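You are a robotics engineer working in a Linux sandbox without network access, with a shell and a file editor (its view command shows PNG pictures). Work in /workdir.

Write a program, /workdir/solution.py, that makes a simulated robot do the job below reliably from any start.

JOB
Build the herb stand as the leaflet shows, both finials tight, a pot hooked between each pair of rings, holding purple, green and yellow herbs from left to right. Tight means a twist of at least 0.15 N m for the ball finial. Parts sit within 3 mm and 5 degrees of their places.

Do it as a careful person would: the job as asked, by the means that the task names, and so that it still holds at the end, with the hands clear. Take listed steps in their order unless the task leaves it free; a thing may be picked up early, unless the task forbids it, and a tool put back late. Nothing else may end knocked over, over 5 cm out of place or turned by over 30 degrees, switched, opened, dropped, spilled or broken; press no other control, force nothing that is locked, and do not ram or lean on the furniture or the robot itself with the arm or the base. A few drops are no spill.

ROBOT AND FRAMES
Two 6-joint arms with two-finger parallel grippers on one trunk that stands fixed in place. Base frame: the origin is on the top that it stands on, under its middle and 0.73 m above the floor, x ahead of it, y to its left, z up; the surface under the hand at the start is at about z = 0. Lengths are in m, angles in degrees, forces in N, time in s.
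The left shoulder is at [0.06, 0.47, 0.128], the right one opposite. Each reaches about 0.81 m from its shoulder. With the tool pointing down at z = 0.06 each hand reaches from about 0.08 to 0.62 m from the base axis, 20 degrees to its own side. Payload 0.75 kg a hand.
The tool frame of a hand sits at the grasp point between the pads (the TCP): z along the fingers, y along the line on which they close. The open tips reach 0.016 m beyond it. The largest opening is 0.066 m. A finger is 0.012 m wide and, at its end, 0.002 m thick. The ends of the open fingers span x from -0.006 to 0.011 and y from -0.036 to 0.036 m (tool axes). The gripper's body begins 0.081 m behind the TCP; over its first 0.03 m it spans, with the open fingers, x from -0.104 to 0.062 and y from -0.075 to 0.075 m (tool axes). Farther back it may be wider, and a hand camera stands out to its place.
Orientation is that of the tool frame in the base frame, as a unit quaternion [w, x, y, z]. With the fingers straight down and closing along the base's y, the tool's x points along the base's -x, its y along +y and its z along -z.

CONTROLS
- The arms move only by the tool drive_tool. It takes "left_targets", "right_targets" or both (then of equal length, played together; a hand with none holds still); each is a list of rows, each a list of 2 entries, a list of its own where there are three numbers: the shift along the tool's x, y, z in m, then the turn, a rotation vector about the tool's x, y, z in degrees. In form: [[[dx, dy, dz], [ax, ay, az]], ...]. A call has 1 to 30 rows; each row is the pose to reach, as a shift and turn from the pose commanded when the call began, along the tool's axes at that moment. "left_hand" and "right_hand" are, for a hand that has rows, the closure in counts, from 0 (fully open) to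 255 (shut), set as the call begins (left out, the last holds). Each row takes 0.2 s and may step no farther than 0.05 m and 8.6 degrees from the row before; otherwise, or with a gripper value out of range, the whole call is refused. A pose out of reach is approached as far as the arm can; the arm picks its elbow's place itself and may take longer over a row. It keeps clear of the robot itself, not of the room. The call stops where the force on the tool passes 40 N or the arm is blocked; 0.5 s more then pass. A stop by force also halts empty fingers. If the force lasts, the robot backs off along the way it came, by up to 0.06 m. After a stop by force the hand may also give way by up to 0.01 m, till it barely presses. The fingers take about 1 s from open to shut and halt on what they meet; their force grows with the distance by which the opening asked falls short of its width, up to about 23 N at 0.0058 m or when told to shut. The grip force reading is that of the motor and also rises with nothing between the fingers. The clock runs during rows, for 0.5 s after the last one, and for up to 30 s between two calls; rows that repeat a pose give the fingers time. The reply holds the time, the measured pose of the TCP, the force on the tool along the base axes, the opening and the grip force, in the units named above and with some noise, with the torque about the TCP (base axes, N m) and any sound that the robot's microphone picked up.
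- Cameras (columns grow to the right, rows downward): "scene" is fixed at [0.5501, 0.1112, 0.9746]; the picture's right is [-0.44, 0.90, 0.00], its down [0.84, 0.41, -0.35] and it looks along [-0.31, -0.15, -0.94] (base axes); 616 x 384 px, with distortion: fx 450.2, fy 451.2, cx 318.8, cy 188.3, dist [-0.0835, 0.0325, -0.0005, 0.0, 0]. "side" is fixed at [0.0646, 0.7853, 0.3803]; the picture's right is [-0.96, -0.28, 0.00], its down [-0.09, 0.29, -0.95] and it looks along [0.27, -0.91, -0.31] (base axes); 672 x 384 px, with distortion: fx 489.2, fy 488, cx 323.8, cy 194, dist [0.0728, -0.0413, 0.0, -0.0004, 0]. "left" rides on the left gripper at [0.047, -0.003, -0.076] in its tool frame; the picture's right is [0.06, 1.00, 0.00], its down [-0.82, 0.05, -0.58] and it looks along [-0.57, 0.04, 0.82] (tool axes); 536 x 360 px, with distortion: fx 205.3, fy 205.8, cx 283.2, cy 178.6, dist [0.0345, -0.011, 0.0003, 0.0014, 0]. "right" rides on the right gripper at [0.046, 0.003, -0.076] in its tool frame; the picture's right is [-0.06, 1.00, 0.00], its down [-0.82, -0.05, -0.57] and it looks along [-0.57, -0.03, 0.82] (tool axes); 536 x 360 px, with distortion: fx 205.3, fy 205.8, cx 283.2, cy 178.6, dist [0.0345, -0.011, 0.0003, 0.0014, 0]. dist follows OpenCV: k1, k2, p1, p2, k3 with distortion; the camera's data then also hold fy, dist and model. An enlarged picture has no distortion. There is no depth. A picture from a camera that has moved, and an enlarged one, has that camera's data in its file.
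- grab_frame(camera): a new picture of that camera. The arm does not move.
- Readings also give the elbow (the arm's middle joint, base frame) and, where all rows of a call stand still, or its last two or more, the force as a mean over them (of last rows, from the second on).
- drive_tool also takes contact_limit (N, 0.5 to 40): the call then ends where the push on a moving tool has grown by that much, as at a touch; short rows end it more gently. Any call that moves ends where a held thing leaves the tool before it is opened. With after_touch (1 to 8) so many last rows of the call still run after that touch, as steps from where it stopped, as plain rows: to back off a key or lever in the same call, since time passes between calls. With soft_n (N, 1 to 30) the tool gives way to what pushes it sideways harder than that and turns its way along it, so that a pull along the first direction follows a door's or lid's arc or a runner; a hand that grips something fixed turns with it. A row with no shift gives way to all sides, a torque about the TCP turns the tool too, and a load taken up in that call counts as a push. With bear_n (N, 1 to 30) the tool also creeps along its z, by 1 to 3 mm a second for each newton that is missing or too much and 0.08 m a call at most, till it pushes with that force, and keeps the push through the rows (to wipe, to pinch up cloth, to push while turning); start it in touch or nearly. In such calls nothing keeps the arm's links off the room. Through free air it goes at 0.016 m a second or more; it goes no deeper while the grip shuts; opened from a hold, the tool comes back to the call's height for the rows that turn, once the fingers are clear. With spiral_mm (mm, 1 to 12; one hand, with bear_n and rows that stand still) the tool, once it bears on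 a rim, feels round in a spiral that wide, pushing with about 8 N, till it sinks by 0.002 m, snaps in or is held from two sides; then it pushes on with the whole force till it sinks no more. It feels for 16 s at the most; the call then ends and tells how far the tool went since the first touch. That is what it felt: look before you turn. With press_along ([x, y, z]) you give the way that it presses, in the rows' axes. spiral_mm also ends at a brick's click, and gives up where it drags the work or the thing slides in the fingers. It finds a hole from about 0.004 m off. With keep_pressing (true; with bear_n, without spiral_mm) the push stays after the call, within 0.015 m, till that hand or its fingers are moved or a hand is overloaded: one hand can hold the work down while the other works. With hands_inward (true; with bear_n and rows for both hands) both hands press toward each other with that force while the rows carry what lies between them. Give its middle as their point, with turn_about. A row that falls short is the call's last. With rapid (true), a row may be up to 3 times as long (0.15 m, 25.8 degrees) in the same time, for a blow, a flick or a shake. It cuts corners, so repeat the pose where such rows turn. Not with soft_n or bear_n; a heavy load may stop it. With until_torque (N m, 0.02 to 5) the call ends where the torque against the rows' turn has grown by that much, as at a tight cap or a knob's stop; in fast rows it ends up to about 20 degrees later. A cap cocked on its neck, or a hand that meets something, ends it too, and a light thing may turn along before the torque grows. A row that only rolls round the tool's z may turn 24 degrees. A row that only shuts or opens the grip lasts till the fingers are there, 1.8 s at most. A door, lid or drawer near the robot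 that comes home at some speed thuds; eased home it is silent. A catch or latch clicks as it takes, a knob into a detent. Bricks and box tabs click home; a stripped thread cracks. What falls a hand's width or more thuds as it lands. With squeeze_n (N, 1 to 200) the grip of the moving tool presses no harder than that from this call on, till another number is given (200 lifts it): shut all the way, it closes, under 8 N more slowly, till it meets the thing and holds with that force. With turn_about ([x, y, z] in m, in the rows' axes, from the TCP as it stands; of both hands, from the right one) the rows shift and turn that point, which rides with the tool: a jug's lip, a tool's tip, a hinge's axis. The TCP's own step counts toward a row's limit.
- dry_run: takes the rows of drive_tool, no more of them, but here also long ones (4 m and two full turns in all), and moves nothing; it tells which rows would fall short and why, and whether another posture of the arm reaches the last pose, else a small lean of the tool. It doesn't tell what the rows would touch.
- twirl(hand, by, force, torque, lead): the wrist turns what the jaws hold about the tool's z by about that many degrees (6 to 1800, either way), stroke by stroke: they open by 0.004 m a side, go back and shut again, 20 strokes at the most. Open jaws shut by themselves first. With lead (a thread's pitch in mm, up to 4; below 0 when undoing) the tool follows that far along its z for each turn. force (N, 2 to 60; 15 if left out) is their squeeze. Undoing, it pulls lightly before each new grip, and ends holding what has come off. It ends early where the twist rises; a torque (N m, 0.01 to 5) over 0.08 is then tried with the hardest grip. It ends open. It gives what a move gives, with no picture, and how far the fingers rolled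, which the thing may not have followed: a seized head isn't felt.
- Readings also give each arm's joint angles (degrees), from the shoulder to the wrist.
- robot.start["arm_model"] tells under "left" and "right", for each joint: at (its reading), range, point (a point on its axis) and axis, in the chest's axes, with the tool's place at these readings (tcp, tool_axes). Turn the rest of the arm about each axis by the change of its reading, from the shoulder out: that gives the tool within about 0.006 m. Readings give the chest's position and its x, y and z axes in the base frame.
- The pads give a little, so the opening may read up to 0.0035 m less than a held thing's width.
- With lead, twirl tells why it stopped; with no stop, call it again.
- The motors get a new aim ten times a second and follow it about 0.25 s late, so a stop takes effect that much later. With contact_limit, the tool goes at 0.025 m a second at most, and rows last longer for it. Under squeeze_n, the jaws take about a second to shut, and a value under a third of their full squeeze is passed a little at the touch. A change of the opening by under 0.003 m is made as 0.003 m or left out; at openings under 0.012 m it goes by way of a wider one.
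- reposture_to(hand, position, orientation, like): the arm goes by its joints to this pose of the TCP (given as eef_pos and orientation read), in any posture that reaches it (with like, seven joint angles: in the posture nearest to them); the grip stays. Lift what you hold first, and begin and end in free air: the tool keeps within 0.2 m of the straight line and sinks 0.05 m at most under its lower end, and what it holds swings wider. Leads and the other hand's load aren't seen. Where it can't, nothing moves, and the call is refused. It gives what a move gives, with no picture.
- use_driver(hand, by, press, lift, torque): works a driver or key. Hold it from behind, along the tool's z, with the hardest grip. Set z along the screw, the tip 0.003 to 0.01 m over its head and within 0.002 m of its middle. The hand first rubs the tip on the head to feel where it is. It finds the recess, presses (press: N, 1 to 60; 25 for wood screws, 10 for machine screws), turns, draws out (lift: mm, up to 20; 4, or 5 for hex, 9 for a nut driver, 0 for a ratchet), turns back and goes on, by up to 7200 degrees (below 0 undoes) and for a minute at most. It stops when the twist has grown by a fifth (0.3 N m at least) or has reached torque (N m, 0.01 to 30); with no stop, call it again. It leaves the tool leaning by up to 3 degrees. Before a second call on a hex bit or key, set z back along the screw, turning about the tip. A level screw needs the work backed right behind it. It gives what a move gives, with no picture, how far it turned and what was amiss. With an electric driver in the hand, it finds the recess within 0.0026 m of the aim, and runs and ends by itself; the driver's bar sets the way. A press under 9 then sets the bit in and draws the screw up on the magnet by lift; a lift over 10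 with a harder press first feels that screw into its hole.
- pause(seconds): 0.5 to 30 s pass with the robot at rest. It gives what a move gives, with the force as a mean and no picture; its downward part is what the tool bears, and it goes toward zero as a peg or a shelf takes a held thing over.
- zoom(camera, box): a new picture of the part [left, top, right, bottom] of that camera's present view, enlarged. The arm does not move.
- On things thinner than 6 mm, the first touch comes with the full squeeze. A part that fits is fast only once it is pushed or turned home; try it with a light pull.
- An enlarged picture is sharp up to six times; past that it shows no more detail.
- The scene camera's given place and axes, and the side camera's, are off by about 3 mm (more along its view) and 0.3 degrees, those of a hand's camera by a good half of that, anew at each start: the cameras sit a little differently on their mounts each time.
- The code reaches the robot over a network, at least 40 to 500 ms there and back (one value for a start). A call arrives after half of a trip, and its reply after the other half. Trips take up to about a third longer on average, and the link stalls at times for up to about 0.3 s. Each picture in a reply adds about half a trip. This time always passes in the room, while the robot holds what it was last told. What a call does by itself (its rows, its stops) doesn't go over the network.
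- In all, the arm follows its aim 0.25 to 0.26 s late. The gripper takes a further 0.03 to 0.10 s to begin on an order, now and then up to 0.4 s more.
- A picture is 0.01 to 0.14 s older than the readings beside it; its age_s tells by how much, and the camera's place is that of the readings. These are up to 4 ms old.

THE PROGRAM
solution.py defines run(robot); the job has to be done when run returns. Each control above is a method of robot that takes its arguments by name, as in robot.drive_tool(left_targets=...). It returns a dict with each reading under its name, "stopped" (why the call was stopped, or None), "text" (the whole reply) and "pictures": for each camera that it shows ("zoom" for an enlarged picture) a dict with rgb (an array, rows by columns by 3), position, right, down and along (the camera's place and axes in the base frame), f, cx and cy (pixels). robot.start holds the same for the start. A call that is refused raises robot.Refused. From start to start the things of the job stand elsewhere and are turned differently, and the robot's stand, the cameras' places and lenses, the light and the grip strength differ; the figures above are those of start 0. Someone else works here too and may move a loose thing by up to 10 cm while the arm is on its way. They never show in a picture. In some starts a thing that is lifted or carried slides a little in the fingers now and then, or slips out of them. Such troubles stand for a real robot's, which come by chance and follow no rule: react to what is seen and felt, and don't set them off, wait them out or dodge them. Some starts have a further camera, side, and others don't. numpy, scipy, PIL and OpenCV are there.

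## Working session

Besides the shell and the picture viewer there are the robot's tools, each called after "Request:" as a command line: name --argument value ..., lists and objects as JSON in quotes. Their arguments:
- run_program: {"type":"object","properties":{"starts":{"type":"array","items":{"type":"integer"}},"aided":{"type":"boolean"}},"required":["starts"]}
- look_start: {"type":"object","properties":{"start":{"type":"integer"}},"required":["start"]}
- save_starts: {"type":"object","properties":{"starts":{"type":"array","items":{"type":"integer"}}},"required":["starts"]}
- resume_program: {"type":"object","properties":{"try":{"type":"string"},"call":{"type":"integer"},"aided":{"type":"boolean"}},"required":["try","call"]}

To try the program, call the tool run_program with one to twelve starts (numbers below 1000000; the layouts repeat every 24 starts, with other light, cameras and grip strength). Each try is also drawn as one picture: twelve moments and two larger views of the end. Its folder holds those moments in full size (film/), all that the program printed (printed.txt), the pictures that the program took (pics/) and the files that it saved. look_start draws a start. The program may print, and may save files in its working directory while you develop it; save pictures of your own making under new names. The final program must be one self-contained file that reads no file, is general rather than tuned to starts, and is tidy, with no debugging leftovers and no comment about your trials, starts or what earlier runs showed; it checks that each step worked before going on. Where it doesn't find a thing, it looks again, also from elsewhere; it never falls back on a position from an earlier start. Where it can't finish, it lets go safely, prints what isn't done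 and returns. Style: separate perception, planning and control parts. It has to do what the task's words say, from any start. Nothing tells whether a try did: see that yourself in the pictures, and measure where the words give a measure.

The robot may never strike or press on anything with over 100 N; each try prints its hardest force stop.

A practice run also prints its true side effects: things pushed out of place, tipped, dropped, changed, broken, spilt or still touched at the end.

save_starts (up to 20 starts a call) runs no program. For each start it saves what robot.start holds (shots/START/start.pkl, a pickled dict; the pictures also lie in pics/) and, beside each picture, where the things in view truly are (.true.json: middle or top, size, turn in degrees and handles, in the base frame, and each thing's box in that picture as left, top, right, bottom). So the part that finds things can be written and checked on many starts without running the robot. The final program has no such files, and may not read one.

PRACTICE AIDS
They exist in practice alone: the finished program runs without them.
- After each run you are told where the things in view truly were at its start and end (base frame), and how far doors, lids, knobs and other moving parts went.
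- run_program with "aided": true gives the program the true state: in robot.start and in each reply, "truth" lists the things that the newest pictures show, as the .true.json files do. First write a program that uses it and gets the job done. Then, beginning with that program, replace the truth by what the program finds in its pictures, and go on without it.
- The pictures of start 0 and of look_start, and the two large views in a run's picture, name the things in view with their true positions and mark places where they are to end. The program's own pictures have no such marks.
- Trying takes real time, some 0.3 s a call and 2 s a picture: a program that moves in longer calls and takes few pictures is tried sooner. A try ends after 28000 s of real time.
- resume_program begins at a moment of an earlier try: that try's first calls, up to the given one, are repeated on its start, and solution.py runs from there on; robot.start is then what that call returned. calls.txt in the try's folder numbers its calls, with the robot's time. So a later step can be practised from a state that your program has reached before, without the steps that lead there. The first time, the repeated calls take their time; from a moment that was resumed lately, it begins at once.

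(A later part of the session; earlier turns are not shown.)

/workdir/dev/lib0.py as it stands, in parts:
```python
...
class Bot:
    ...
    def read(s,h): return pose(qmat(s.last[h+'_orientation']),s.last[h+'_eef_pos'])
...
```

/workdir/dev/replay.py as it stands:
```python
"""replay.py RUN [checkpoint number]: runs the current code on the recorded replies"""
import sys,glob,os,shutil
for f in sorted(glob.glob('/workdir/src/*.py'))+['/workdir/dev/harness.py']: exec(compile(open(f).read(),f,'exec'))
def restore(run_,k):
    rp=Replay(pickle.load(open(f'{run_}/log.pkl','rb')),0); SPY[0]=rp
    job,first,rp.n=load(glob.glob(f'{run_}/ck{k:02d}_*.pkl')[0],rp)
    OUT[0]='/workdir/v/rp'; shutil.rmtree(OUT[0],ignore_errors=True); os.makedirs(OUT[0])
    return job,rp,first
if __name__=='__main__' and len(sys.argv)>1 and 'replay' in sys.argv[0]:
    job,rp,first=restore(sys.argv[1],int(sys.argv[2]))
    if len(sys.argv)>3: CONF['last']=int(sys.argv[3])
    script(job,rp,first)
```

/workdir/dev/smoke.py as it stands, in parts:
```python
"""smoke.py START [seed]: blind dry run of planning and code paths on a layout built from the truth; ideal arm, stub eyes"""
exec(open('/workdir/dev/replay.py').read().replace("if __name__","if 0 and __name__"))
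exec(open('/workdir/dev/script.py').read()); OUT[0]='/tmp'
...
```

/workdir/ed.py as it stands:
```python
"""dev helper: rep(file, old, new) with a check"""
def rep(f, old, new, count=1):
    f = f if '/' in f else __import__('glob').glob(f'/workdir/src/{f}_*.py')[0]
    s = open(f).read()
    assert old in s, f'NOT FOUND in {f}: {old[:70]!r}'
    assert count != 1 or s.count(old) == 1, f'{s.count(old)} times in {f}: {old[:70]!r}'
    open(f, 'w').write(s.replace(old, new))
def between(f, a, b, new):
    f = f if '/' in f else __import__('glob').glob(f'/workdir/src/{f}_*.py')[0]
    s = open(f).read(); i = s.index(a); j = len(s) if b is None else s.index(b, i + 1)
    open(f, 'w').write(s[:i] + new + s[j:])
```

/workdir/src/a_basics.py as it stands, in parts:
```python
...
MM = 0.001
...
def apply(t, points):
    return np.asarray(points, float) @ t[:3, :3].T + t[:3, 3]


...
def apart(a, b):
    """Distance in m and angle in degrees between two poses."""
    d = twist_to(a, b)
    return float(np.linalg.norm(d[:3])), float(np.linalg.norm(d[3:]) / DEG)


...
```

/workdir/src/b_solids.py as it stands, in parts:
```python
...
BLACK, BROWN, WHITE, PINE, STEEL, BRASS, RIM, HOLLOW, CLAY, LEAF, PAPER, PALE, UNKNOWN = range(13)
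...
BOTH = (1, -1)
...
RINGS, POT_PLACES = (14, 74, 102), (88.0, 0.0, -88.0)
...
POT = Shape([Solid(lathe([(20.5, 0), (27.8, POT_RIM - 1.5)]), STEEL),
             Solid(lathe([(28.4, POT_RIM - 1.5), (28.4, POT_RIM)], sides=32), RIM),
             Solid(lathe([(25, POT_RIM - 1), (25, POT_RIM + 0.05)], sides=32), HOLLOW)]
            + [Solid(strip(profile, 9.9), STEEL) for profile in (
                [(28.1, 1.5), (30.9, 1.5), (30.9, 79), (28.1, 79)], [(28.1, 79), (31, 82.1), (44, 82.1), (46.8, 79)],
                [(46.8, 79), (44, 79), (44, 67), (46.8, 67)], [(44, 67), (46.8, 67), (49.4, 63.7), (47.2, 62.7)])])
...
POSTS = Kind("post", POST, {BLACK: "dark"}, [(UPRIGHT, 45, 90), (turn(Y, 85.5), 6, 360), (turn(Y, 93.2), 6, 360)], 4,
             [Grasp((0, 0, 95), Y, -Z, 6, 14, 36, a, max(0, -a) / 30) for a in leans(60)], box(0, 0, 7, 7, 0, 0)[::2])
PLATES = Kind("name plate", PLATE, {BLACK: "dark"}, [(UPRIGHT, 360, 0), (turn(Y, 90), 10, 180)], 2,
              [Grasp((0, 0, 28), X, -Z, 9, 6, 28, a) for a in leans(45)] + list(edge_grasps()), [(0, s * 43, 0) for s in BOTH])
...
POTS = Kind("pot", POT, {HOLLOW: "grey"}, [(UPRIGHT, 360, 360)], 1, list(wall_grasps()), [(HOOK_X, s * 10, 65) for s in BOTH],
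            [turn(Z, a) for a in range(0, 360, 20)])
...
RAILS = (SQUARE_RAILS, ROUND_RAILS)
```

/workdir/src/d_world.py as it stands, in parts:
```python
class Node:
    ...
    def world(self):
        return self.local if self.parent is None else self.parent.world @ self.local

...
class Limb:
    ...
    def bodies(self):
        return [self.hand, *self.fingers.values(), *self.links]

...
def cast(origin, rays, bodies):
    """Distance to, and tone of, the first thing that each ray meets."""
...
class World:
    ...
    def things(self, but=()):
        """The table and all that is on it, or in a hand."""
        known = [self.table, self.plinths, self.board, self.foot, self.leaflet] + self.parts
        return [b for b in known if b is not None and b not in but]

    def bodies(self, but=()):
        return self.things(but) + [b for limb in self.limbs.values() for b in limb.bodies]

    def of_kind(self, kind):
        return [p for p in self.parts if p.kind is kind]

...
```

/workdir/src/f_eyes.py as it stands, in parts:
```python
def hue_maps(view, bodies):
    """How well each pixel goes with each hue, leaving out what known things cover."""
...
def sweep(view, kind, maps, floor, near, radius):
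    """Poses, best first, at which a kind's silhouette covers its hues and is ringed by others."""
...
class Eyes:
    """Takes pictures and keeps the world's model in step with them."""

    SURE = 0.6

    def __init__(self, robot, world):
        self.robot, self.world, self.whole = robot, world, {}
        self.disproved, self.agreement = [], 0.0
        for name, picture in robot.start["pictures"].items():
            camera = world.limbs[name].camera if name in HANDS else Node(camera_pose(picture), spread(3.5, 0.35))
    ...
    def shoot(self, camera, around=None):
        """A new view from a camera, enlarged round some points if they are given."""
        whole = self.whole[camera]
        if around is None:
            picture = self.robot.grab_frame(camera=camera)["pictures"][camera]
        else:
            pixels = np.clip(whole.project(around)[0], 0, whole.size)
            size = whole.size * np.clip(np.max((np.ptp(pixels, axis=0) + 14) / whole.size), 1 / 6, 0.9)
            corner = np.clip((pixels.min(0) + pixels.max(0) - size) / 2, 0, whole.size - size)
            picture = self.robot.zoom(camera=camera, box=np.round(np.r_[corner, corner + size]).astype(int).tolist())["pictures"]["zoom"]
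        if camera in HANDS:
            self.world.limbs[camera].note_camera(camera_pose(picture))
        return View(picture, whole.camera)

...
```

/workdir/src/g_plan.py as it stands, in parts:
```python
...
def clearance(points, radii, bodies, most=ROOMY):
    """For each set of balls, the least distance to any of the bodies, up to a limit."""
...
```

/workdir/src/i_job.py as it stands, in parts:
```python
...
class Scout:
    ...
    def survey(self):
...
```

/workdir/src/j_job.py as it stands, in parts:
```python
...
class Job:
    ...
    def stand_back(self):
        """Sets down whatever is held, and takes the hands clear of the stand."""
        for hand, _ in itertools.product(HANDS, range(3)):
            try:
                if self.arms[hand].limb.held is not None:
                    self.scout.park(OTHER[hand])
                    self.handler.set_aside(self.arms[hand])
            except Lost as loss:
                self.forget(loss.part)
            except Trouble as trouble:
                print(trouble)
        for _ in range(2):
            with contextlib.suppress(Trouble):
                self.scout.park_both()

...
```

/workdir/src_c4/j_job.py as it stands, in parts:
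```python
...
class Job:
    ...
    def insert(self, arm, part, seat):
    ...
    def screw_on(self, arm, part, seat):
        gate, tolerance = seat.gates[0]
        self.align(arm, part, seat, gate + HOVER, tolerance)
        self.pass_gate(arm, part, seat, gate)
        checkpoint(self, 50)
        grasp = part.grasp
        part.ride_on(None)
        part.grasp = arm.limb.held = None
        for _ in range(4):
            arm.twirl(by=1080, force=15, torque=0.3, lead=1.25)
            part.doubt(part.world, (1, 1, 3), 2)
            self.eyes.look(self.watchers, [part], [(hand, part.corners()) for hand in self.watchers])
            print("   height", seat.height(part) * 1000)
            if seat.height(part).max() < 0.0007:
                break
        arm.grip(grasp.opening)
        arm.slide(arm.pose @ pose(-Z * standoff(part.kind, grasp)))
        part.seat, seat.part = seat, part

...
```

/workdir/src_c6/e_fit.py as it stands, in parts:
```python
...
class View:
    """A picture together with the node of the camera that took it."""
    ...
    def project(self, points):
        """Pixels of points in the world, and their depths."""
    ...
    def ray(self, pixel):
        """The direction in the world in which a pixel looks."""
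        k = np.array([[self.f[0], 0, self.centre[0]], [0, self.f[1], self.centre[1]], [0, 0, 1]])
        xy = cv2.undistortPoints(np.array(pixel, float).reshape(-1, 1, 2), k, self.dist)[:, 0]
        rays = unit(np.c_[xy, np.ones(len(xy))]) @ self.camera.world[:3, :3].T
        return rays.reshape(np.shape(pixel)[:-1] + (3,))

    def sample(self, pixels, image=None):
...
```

View /workdir/v/m.png

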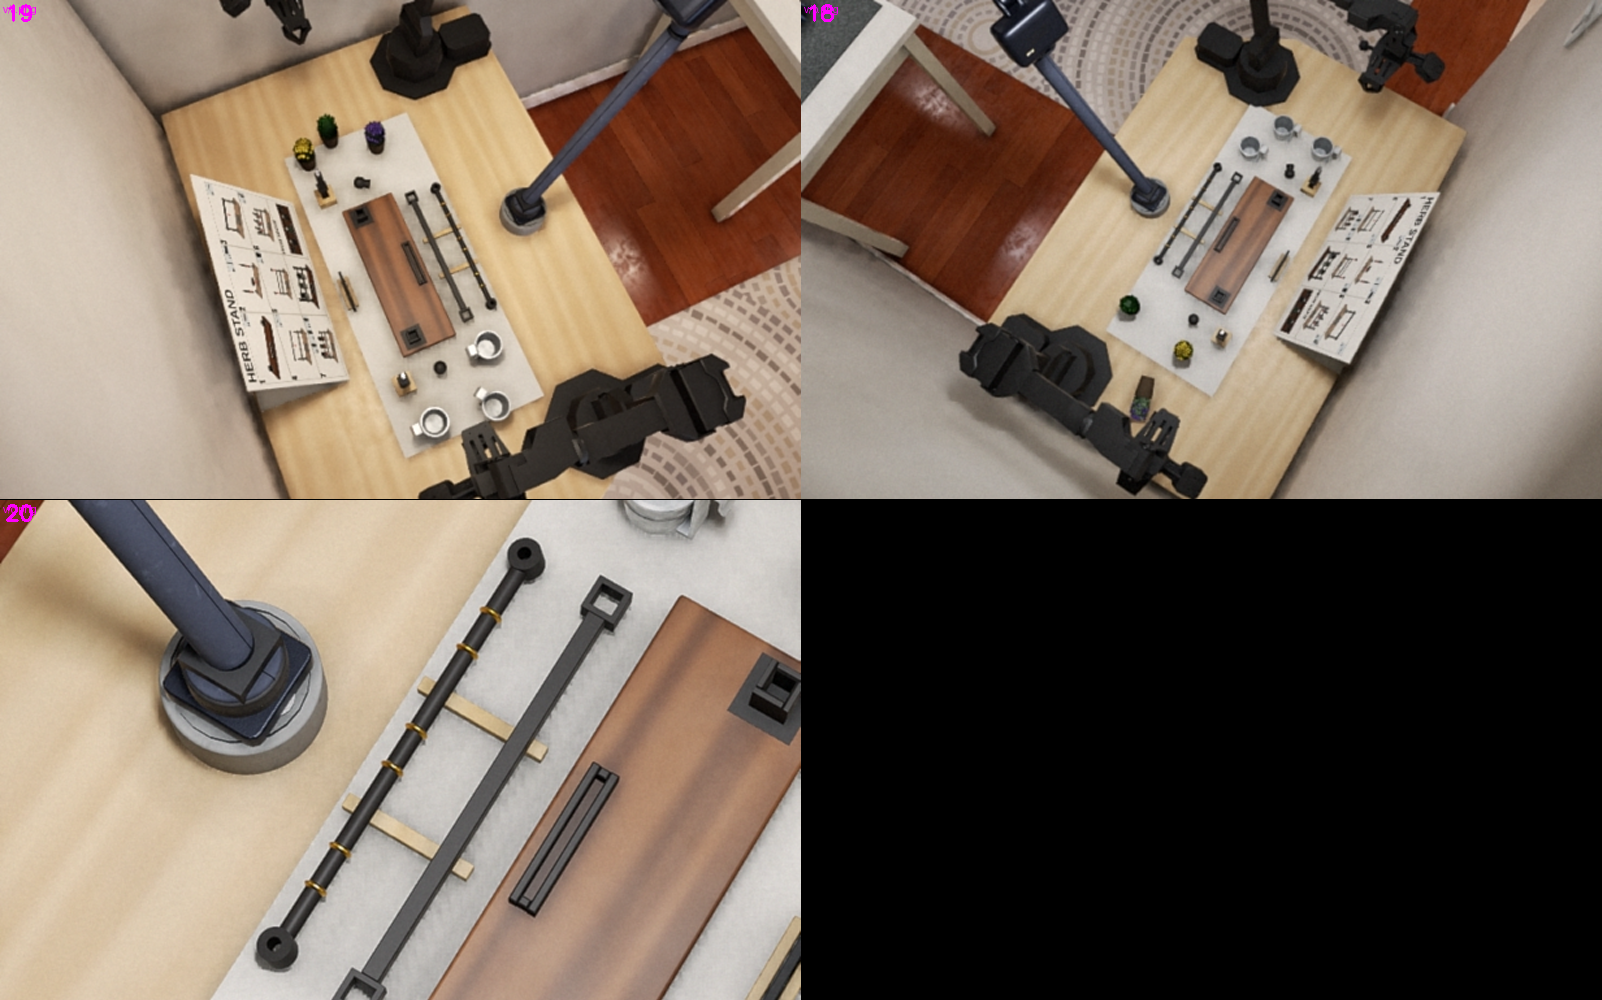

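```bash
cd /workdir && cat > dev/t28.py <<'E'
"""pot sweep ranks on recorded scene pictures"""
exec(open('/workdir/dev/replay.py').read().replace("if __name__","if 0 and __name__"))
def cases(pats):
    for r in sorted(sum((glob.glob(f'/workdir/runs/{p}') for p in pats),[])):
        try: job,rp,first=restore(r,1)
        except Exception as e: continue
        E=[e for e in rp.all.values() if e[0]<=rp.n and e[1]=='grab_frame' and e[2]['camera']=='scene'][-1]
        p=E[3]['pictures']['scene']; v=View(dict(p,rgb=cv2.imdecode(p['rgb'],1)),job.eyes.whole['scene'].camera)
        yield r.split('/')[-1],job,v,rp
if 't28' in sys.argv[0]:
  if len(sys.argv)>1: exec(open(sys.argv[1]).read())
  for name,job,v,rp in cases(['019*','024*','025*','026*']):
    w=job.world; pots=w.of_kind(POTS); w.parts=[p for p in w.parts if p.kind in (POSTS,PLATES,*RAILS)]
    t=time.time(); maps=hue_maps(v,w.bodies()); G=sweep(v,POTS,maps,w.floor,X*.3,.7); seen=[]; out=''
    for s,g in G:
        m=apply(g,POT.middle)
        if any(np.linalg.norm((m-o)[:2])<.025 for o in seen): continue
        seen.append(m); d=min(np.linalg.norm((m-p.middle)[:2]) for p in pots)
        out+=f' [{s:.2f}:{d*1000:.0f}]' if d<.03 else f' {s:.2f}'
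        if len(seen)>7: break
    print(name,len(pots),out,f'{time.time()-t:.1f}s')
    cv2.imwrite(f'/tmp/map_{name}.png',(255*maps['grey']).astype(np.uint8))
E
python3 dev/t28.py; cat > /tmp/r.py <<'E'
exec(open('/workdir/dev/replay.py').read().replace("if __name__","if 0 and __name__"))
job,rp,first=restore('runs/026_start11',0)
_h=has_rings
def has_rings(view,maps,rail):
    bar = np.array([[(0, s * y + d, 0) for d in np.arange(-4, 4.1, 0.5)] for s in BOTH for y in RINGS]) * MM
    print('rings',view.sample(view.project(apply(rail.world, bar) + Z * 0.003)[0], maps["brass"]).max(1)); return _h(view,maps,rail)
_r=recognise
def recognise(v,k,g,w):
    p,s=_r(v,k,g,w); print('clear',[round(clearance(apply(p.world,k.skin)[None],0.,[b])[0]*1000,1) for b in w.things([w.table])])
    if rp.n>20: raise SystemExit
    return p,s
job.scout.survey()
E
python3 /tmp/r.py
```

```text
024_start0 3  [0.66:3] [0.61:4] [0.50:4] 0.43 0.33 0.33 0.22 0.22 0.1s
024_start7 3  [0.73:17] [0.68:5] [0.65:3] 0.39 0.34 0.29 0.25 0.22 0.1s
025_start0 3  [0.66:3] [0.61:4] [0.51:4] 0.43 0.33 0.33 0.22 0.22 0.1s
025_start10 3  [0.70:4] [0.64:24] [0.61:8] 0.46 0.36 0.33 [0.32:27] 0.24 0.1s
025_start11 3  [0.63:5] [0.62:3] 0.55 0.53 0.37 0.35 0.33 [0.31:18] 0.1s
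025_start2 3  [0.51:11] [0.42:9] 0.32 [0.31:13] [0.28:30] 0.27 0.1s
025_start3 3  0.47 0.44 [0.42:5] 0.42 [0.41:9] 0.28 0.1s
025_start4 3  0.44 0.41 [0.38:7] 0.35 [0.35:2] 0.34 0.22 0.1s
025_start6 3  0.69 [0.66:4] [0.65:7] [0.59:11] 0.34 0.30 0.27 0.25 0.1s
025_start8 3  [0.55:12] [0.51:6] 0.41 0.39 0.35 0.28 0.24 0.23 0.1s
025_start9 3  [0.76:15] [0.59:4] [0.49:9] 0.38 0.35 [0.28:25] [0.25:29] 0.24 0.1s
026_start11 3  0.68 [0.62:5] [0.61:3] 0.54 0.35 0.33 [0.31:18] 0.28 0.1s
026_start4 3  0.44 0.42 [0.38:7] [0.35:5] 0.35 0.34 0.23 0.20 0.1s
   [6] look l d25.0/2.31 marks 0.90
   [10] look l d1.4/0.41 marks 0.85
   [14] look r d20.8/2.43 marks 0.94
   [16] look r d1.5/0.18 marks 0.86
   [19] recognise round rail 0.69 [164.  37.  24.] tilt 87 head -1
clear [np.float64(30.0), np.float64(0.2), np.float64(25.8), np.float64(30.0), np.float64(30.0), np.float64(30.0), np.float64(30.0)]
rings [0. 0. 0. 0. 0. 0.]
   [20] recognise round rail 0.96 [106.  33.  24.] tilt 12 head 180
clear [np.float64(30.0), np.float64(-0.1), np.float64(30.0), np.float64(30.0), np.float64(30.0), np.float64(30.0), np.float64(30.0)]
rings [0.22 0.05 0.05 0.71 0.9  1.  ]
   [21] recognise round rail 0.44 [164. 136.  26.] tilt 78 head -10
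clear [np.float64(30.0), np.float64(0.3), np.float64(22.8), np.float64(30.0), np.float64(30.0), np.float64(30.0), np.float64(30.0)]
```

```bash
cd /workdir && cat > /tmp/alt.py <<'E'
_hm=hue_maps
LO,HI,RING=float(os.environ.get('LO',.04)),float(os.environ.get('HI',.14)),0
def hue_maps(view,bodies):
    maps=_hm(view,bodies)
    columns, rows = view.size.astype(int)
    grid = np.stack(np.meshgrid(np.arange(1, columns, 3), np.arange(1, rows, 3)), -1)
    depth,tone = cast(view.camera.world[:3, 3], view.ray(grid).reshape(-1, 3), bodies); tone=tone.reshape(grid.shape[:2])
    coarse = view.sample(grid)
    paper = coarse[tone == WHITE]; paper = paper[paper.min(1) >= np.percentile(paper.min(1), 50)]
    colour = (view.smooth + 4) / (np.median(paper, 0) + 4).astype(np.float32)
    r, g, b = np.moveaxis(np.log(colour), -1, 0); light = colour.max(-1)
    above=lambda v,a,b: np.clip((v-a)/(b-a),0,1)
    size=0.004*view.f[0]/np.median(depth[tone.ravel()==WHITE])
    k=cv2.getStructuringElement(cv2.MORPH_ELLIPSE,(2*max(1,round(size))+1,)*2)
    rough=cv2.morphologyEx(g,cv2.MORPH_GRADIENT,k)
    plain=above(np.abs(r-b),0.3,0.2)*above(light,0.22,0.4)
    bare = np.isin(tone, (WHITE, PINE, BROWN)).astype(np.uint8)
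    bare = cv2.resize(bare, None, fx=3, fy=3, interpolation=cv2.INTER_NEAREST)
    bare = np.pad(bare, ((0, 2), (0, 2)), "edge")[:rows, :columns]
    maps['grey']=(plain*above(rough,LO,HI)*bare).astype(np.float32)
    return maps
POTS.hues={HOLLOW:'grey',RIM:'grey',STEEL:'grey'} if os.environ.get('ALL') else {HOLLOW:'grey',RIM:'grey'}
E
LO=.08 HI=.2 ALL=1 python3 dev/t28.py /tmp/alt.py; echo; LO=.12 HI=.3 ALL=1 python3 dev/t28.py /tmp/alt.py
```

```text
024_start0 3  [0.57:21] [0.50:7] [0.47:23] 0.43 0.35 0.33 0.25 0.24 0.1s
024_start7 3  [0.51:1] [0.42:1] [0.30:7] 0.21 0.1s
025_start0 3  [0.57:21] [0.50:7] [0.47:23] 0.43 0.35 0.33 0.25 0.24 0.1s
025_start10 3  [0.50:1] [0.45:1] [0.33:17] 0.32 0.26 0.25 0.22 0.22 0.2s
025_start11 3  [0.51:3] [0.48:3] 0.35 0.29 0.28 0.27 0.26 0.23 0.1s
025_start2 3  [0.49:26] [0.47:3] [0.44:24] [0.36:23] 0.32 0.31 0.31 0.29 0.1s
025_start3 3  [0.48:9] [0.47:2] [0.44:3] 0.33 0.23 0.1s
025_start4 3  [0.46:5] [0.46:20] [0.38:7] 0.23 0.22 0.1s
025_start6 3  [0.49:4] [0.48:1] [0.46:1] 0.27 0.26 0.23 0.23 0.21 0.1s
025_start8 3  [0.56:3] [0.50:20] [0.34:20] 0.27 0.25 0.21 0.20 0.1s
025_start9 3  [0.47:17] [0.45:21] [0.44:21] [0.42:4] 0.33 0.31 0.29 0.28 0.3s
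026_start11 3  [0.51:3] [0.47:3] 0.36 0.36 0.30 0.27 0.27 0.22 0.2s
026_start4 3  [0.46:5] [0.44:2] [0.34:8] 0.23 0.23 0.3s

024_start0 3  [0.55:21] [0.53:7] [0.44:21] 0.35 0.29 0.29 0.22 0.22 0.1s
024_start7 3  [0.39:1] [0.36:1] [0.25:17] 0.2s
025_start0 3  [0.55:21] [0.53:7] [0.44:21] 0.36 0.29 0.29 0.22 0.22 0.2s
025_start10 3  [0.42:1] [0.34:3] 0.27 [0.26:17] 0.24 0.21 0.1s
025_start11 3  [0.45:3] [0.39:4] 0.28 0.25 0.23 0.21 0.21 0.1s
025_start2 3  [0.46:24] [0.45:1] [0.42:25] [0.35:21] 0.30 0.28 0.28 0.28 0.1s
025_start3 3  [0.45:6] [0.45:2] [0.40:3] 0.27 0.3s
025_start4 3  [0.49:3] [0.40:2] [0.34:10] 0.27 0.22 0.2s
025_start6 3  [0.41:4] [0.41:1] [0.34:1] 0.27 0.22 0.1s
025_start8 3  [0.50:3] [0.44:20] 0.25 [0.22:17] 0.22 0.22 0.2s
025_start9 3  [0.41:2] [0.40:14] [0.39:21] 0.26 0.26 0.25 0.25 0.23 0.1s
026_start11 3  [0.45:3] [0.39:4] 0.28 0.28 0.25 0.23 0.2s
026_start4 3  [0.49:4] [0.45:2] [0.30:8] 0.22 0.3s
```

```bash
cd /workdir && python3 - <<'E'
import sys; sys.path.insert(0,'/workdir')
from ed import *
rep('f','                for _ in range(2):\n                    _, best','                for _ in range(4):\n                    _, best')
E
cat >> /tmp/alt.py <<'E'
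POTS.headings=[np.arange(0,360,45)]
if os.environ.get('MIX'):
    _h2=hue_maps
    def hue_maps(view,bodies):
        m=_h2(view,bodies); m['grey']=np.maximum(m['grey'],float(os.environ['MIX'])*_hm(view,bodies)['grey']); return m
E
LO=.08 HI=.2 ALL=1 python3 dev/t28.py /tmp/alt.py; echo; MIX=1 LO=.08 HI=.2 ALL=1 python3 dev/t28.py /tmp/alt.py
```

```text
024_start0 3  [0.57:16] [0.54:14] [0.54:16] [0.51:23] 0.40 [0.39:22] 0.36 0.35 0.2s
024_start7 3  [0.51:1] [0.42:1] [0.40:3] 0.23 [0.22:25] 0.22 0.21 0.21 0.2s
025_start0 3  [0.58:18] [0.54:14] [0.53:12] [0.53:16] [0.51:23] 0.40 0.36 0.35 0.2s
025_start10 3  [0.50:1] [0.48:21] [0.48:27] [0.43:13] [0.37:9] [0.33:27] 0.32 0.29 0.2s
025_start11 3  [0.53:13] [0.48:3] [0.47:18] 0.39 0.31 0.31 0.30 0.29 0.2s
025_start2 3  [0.59:11] [0.52:21] [0.50:12] [0.49:29] [0.47:24] [0.44:10] 0.40 0.37 0.2s
025_start3 3  [0.48:9] [0.47:2] [0.44:3] [0.40:29] 0.40 0.39 [0.33:24] [0.30:22] 0.1s
025_start4 3  [0.51:2] [0.47:5] [0.46:20] 0.33 [0.31:21] 0.30 0.29 0.28 0.1s
025_start6 3  [0.49:4] [0.48:1] [0.46:1] [0.33:28] 0.32 0.31 0.30 0.28 0.2s
025_start8 3  [0.56:3] [0.50:20] [0.49:3] [0.30:29] 0.30 [0.29:13] 0.27 0.25 0.1s
025_start9 3  [0.55:19] 0.54 [0.51:29] [0.47:17] [0.45:11] [0.42:4] 0.34 0.34 0.2s
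026_start11 3  [0.53:12] [0.47:3] [0.46:17] 0.39 0.38 0.31 0.30 0.30 0.2s
026_start4 3  [0.46:7] [0.46:3] [0.44:2] [0.43:27] 0.36 [0.35:26] 0.31 0.30 0.2s

024_start0 3  [0.64:12] [0.60:14] [0.59:11] [0.55:20] 0.51 [0.50:26] [0.47:27] 0.41 0.3s
024_start7 3  [0.71:1] [0.69:1] [0.64:3] 0.30 0.29 0.28 0.28 0.28 0.2s
025_start0 3  [0.63:12] [0.61:14] [0.59:11] [0.56:20] 0.51 [0.50:26] [0.47:27] 0.41 0.3s
025_start10 3  [0.72:21] [0.71:2] [0.69:22] 0.48 0.36 0.34 0.32 0.30 0.2s
025_start11 3  [0.69:9] [0.67:7] [0.67:9] 0.58 0.42 0.42 0.41 0.39 0.2s
025_start2 3  [0.60:11] [0.60:21] [0.51:10] [0.50:10] [0.49:29] 0.48 [0.46:24] 0.38 0.2s
025_start3 3  [0.51:20] [0.50:26] 0.50 [0.45:16] [0.41:14] 0.39 0.38 [0.35:24] 0.2s
025_start4 3  [0.54:2] [0.51:20] [0.50:23] 0.40 0.39 [0.38:13] [0.35:21] 0.34 0.2s
025_start6 3  [0.71:18] [0.68:1] [0.64:4] 0.47 0.42 0.39 0.35 0.31 0.2s
025_start8 3  [0.69:3] [0.64:20] [0.62:3] 0.46 0.40 0.35 0.35 0.34 0.2s
025_start9 3  [0.58:9] 0.54 [0.52:29] [0.50:4] 0.49 [0.48:11] 0.39 0.37 0.3s
026_start11 3  [0.69:9] [0.67:8] [0.66:9] 0.58 0.53 0.42 0.39 0.38 0.2s
026_start4 3  [0.50:23] [0.49:3] [0.49:27] [0.46:13] 0.41 0.39 [0.38:13] 0.35 0.2s
```

```bash
cd /workdir && cat > dev/t29.py <<'E'
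"""close-up recognition of pots on recorded zooms"""
exec(open('/workdir/dev/t28.py').read().replace("'t28' in","'@' in"))
recognise=_recognise
mode=sys.argv[1]
if mode!='old':
    os.environ.update(LO='.08',HI='.2',ALL='1'); 
    if mode=='mix': os.environ['MIX']='1'
    exec(open('/tmp/alt.py').read())
tot=[]
for name,job,v,rp in cases(['024_start7','025_start[0234689]','025_start1?']):
    w=job.world; pots=w.of_kind(POTS); w.parts=[p for p in w.parts if p.kind is not POTS]; out=''
    for pot in pots:
        best=None
        for n,nm,kw,r in rp.all.values():
            if rp.n<n<rp.n+22 and nm=='zoom' and kw['camera']=='scene':
                p=r['pictures']['zoom']; c=View(dict(p,rgb=cv2.imdecode(p['rgb'],1)),v.camera); d=np.linalg.norm(c.project(pot.middle)[0]-c.size/2)
                if best is None or d<best[0]: best=(d,c)
        c=best[1]; near=pot.middle+[.01,.01,0]
        G=[g for _,g in sweep(c,POTS,hue_maps(c,w.bodies()),w.floor,near,.035)[:3]]
        e=[int(1000*np.linalg.norm((g-pot.world)[:2,3])) for g in G]
        part,share=recognise(c,POTS,G,w) if G else (None,0)
        out+=f' {e} {share:.2f} '+('' if part is None else '%.0f/%.0f |'%(apart(part.world,pot.world)[0]*1000,apart(part.world,pot.world)[1])); tot.append(share>.6)
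    print(name,out,flush=True)
print(mode,np.mean(tot))
E
export OMP_NUM_THREADS=1; (python3 dev/t29.py old > /tmp/o1 2>&1 & python3 dev/t29.py rough > /tmp/o2 2>&1; wait); cat /tmp/o1 /tmp/o2
```

```text
024_start7  [1] 0.82 0/0 | [2] 0.86 0/0 | [4] 0.88 1/0 |
025_start0  [2] 0.78 0/0 | [3] 0.81 0/0 | [3, 37] 0.89 2/2 |
025_start10  [2] 0.94 0/0 | [2] 0.83 0/0 | [4] 0.91 0/0 |
025_start11  [2] 0.90 0/0 | [2] 0.96 0/0 | [3] 0.89 0/0 |
025_start2  [11] 0.93 1/1 | [0] 0.91 0/0 | [15, 29] 1.00 1/1 |
025_start3  [0, 41, 30] 0.99 0/0 | [3, 41] 0.91 0/0 | [2, 43] 0.99 2/37 |
025_start4  [3, 38, 31] 0.84 0/0 | [2, 32] 0.91 0/0 | [38, 3] 0.98 4/4 |
025_start6  [2] 0.95 0/0 | [2] 0.95 0/0 | [7] 0.92 1/1 |
025_start8  [12] 0.68 0/74 | [3, 38] 0.88 0/0 | [3, 38] 0.91 3/0 |
025_start9  [3] 0.86 0/0 | [3] 0.94 1/0 | [12] 0.88 1/1 |
old 1.0
024_start7  [17, 17, 18] 0.81 0/0 | [17, 2, 20] 0.86 0/0 | [5, 17, 18] 0.88 1/0 |
025_start0  [37, 26, 25] 0.42 15/2 | [34, 40, 31] 0.43 16/4 | [41, 30, 41] 0.25 20/3 |
025_start10  [14, 12, 9] 0.94 0/0 | [1, 2, 26] 0.74 0/1 | [13, 8, 12] 0.90 0/0 |
025_start11  [4, 11, 25] 0.91 0/0 | [4, 0, 30] 0.97 0/0 | [4, 31, 14] 0.89 0/0 |
025_start2  [29, 11, 29] 0.93 1/1 | [28, 26, 26] 0.17 34/165 | [28, 27, 22] 0.99 1/1 |
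025_start3  [4, 3, 6] 0.92 1/1 | [2, 5, 3] 0.92 0/0 | [40, 43, 47] 0.33 20/95 |
025_start4  [39, 30, 32] 0.47 14/7 | [27, 34, 4] 0.91 0/0 | [40, 37, 39] 0.21 55/158 |
025_start6  [18, 19, 14] 0.92 1/1 | [14, 16, 14] 0.95 1/1 | [13, 15, 28] 0.91 1/1 |
025_start8  [16, 12, 16] 0.88 1/1 | [33, 37, 19] 0.53 4/4 | [3, 30, 41] 0.90 2/0 |
025_start9  [1, 25, 0] 0.85 0/0 | [2, 2, 16] 0.98 0/0 | [30, 19, 28] 0.85 2/3 |
rough 0.7333333333333333
```

```bash
cd /workdir && python3 dev/t28.py; grep -a "pot ~" runs/025_*/dev.txt | sed 's/runs.//; s/.dev.txt//; s/hanging//; s/  */ /g' | awk '{printf "%s ", $0; if (NR%3==0) print ""}' | sed 's/pot ~ pot//g; s/025_start[0-9]*: *\[/[/2g'
```

```text
024_start0 3  [0.66:3] [0.61:4] [0.50:4] 0.43 0.33 0.33 0.31 0.25 0.1s
024_start7 3  [0.73:17] [0.68:5] [0.65:3] 0.39 0.34 0.29 0.27 0.25 0.1s
025_start0 3  [0.66:3] [0.61:4] [0.51:4] 0.43 0.33 0.33 0.31 0.25 0.1s
025_start10 3  [0.70:4] [0.64:24] [0.61:8] 0.46 [0.42:27] [0.37:27] 0.36 0.33 0.1s
025_start11 3  [0.63:5] [0.62:3] [0.56:6] 0.55 0.53 0.47 0.37 0.35 0.1s
025_start2 3  [0.51:11] [0.42:9] 0.32 [0.31:13] [0.28:30] 0.27 0.21 0.1s
025_start3 3  0.47 0.44 [0.42:5] 0.42 [0.41:9] 0.40 0.37 0.28 0.1s
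025_start4 3  0.44 0.41 [0.38:7] 0.35 [0.35:2] 0.34 0.33 [0.26:5] 0.1s
025_start6 3  0.69 [0.66:4] [0.65:7] [0.59:11] 0.34 0.30 0.27 0.25 0.1s
025_start8 3  [0.55:12] [0.51:6] [0.50:5] 0.41 0.39 0.35 0.35 0.28 0.1s
025_start9 3  [0.76:15] [0.59:4] [0.49:9] 0.38 0.35 [0.33:27] [0.30:27] [0.28:25] 0.1s
026_start11 3  0.68 [0.62:5] [0.61:3] [0.56:6] 0.54 0.47 0.35 0.33 0.1s
026_start4 3  0.44 0.42 [0.38:7] [0.35:5] 0.35 0.34 0.34 [0.27:6] 0.1s
025_start0:  [0.7 1. 0.3] yaw 0 tilt 0 0  [0.6 1.1 0.2] yaw 0 tilt 0 0  [ 1. 0.8 -1. ] yaw -1 tilt 0 0  
025_start10:  [-0.5 -1. -0.9] yaw -1 tilt 2 0  [ 0.2 -0.6 -0.1] yaw -1 tilt 1 0  [-1.1 -0.8 -1. ] yaw -1 tilt 2 0  
025_start11:  [ 1.4 0.5 -0.4] yaw -1 tilt 0 0  [ 1.5 0.5 -0.6] yaw -1 tilt 0 0  [ 1.2 0. -0.5] yaw -1 tilt 0 0  
025_start2:  [-1.2 1. -1.4] yaw 0 tilt 2 0  [-1.4 0.5 -1.4] yaw 0 tilt 0 0  [-2.3 0.3 -1.6] yaw 0 tilt 2 0  
025_start3:  [-1.9 1.5 -1.1] yaw 0 tilt 0 0  [-1.6 1.2 -0.9] yaw 0 tilt 0 0  [-5.2 5.8 -0.3] yaw 37 tilt 0 0  
025_start4:  [-1.5 1.1 -1.1] yaw 0 tilt 0 0  [-1.2 1.5 -0.8] yaw 0 tilt 1 0  [-3.1 1.1 -0.1] yaw 0 tilt 4 0  
025_start6:  [ 1.1 -0.7 -1.2] yaw -1 tilt 2 0  [ 1.4 -1.2 -0.8] yaw -1 tilt 2 0  [-0.2 -1.1 -1. ] yaw -1 tilt 2 0  
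025_start8:  [ 3.3 2.1 -0.9] yaw 0 tilt 1 0  [ 1.9 1.6 -0.3] yaw -1 tilt 0 0  [ 1. -1. -0.9] yaw 0 tilt 0 0  
025_start9:  [ 0.4 -0.5 0.1] yaw 0 tilt 1 0  [-0.4 -0.4 -1.8] yaw 0 tilt 3 0  [-1.1 -0.4 -1.7] yaw -1 tilt 3 0  
```

```bash
cd /workdir && sed -i 's/^POTS.headings=.*/POTS.hues={HOLLOW:"grey"}/; s/m\[.grey.\]=np.maximum(m\[.grey.\],float(os.environ\[.MIX.\])\*_hm(view,bodies)\[.grey.\])/m["grey"]=np.maximum(float(os.environ["MIX"])*m["grey"],_hm(view,bodies)["grey"])/' /tmp/alt.py && tail -5 /tmp/alt.py | cut -c1-200; export OMP_NUM_THREADS=1;  MIX=.7 LO=.08 HI=.2 python3 dev/t28.py /tmp/alt.py; sed -i "s/os.environ\['MIX'\]='1'/os.environ['MIX']='.7'/" dev/t29.py; python3 dev/t29.py mix
```

```text
POTS.hues={HOLLOW:"grey"}
if os.environ.get('MIX'):
    _h2=hue_maps
    def hue_maps(view,bodies):
        m=_h2(view,bodies); m["grey"]=np.maximum(float(os.environ["MIX"])*m["grey"],_hm(view,bodies)["grey"]); return m
024_start0 3  0.57 [0.55:9] 0.54 [0.52:8] [0.48:6] 0.38 0.35 0.34 0.2s
024_start7 3  [0.65:5] [0.61:21] [0.56:5] 0.43 0.38 0.38 0.28 0.26 0.2s
025_start0 3  0.57 [0.55:8] 0.54 [0.52:8] [0.48:6] 0.38 0.34 0.34 0.2s
025_start10 3  [0.64:24] [0.58:4] [0.55:12] 0.51 0.49 0.48 [0.43:27] [0.41:27] 0.2s
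025_start11 3  0.63 [0.59:7] [0.58:9] [0.57:5] 0.53 0.49 0.47 0.39 0.1s
025_start2 3  0.52 [0.50:19] 0.49 0.45 [0.42:27] [0.39:29] [0.35:27] [0.32:24] 0.2s
025_start3 3  0.63 0.49 0.48 0.48 [0.46:9] 0.45 [0.44:7] 0.34 0.1s
025_start4 3  0.59 0.45 0.43 0.42 0.41 [0.40:9] [0.35:28] [0.29:15] 0.1s
025_start6 3  0.70 [0.56:6] [0.56:6] [0.52:14] 0.42 0.42 0.31 0.28 0.1s
025_start8 3  [0.57:6] [0.55:9] [0.51:7] 0.49 0.47 0.44 0.39 0.34 0.1s
025_start9 3  0.60 [0.55:19] 0.48 [0.48:17] [0.45:17] [0.41:25] [0.40:26] [0.39:29] 0.2s
026_start11 3  0.68 0.63 [0.59:7] [0.58:10] [0.57:5] 0.49 0.47 0.39 0.1s
026_start4 3  0.58 0.46 0.42 0.42 0.41 [0.38:9] [0.35:12] [0.35:30] 0.1s
024_start7  [8] 0.76 0/0 | [6] 0.86 0/0 | [14] 0.87 1/0 |
025_start0  [9] 0.80 0/0 | [9, 34] 0.86 0/0 | [10, 44] 0.89 2/2 |
025_start10  [6, 38] 0.95 0/0 | [4] 0.79 0/0 | [8] 0.90 0/0 |
025_start11  [4] 0.90 0/0 | [3, 41] 0.97 0/0 | [7] 0.89 0/0 |
025_start2  [17] 0.91 2/2 | [28, 18] 0.92 1/0 | [30, 28] 0.41 15/13 |
025_start3  [10, 45, 29] 0.98 1/1 | [44, 10, 31] 0.92 0/0 | [47, 10, 31] 0.99 3/37 |
025_start4  [41, 11, 31] 0.84 0/0 | [28, 13] 0.91 0/0 | [42, 14, 26] 0.98 4/4 |
025_start6  [6] 0.95 0/0 | [5, 39] 0.95 0/0 | [9, 42] 0.95 1/1 |
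025_start8  [16, 25] 0.95 1/1 | [9] 0.88 0/0 | [8] 0.91 3/0 |
025_start9  [4] 0.86 0/0 | [6] 0.96 1/0 | [18] 0.89 2/2 |
mix 0.9666666666666667
```

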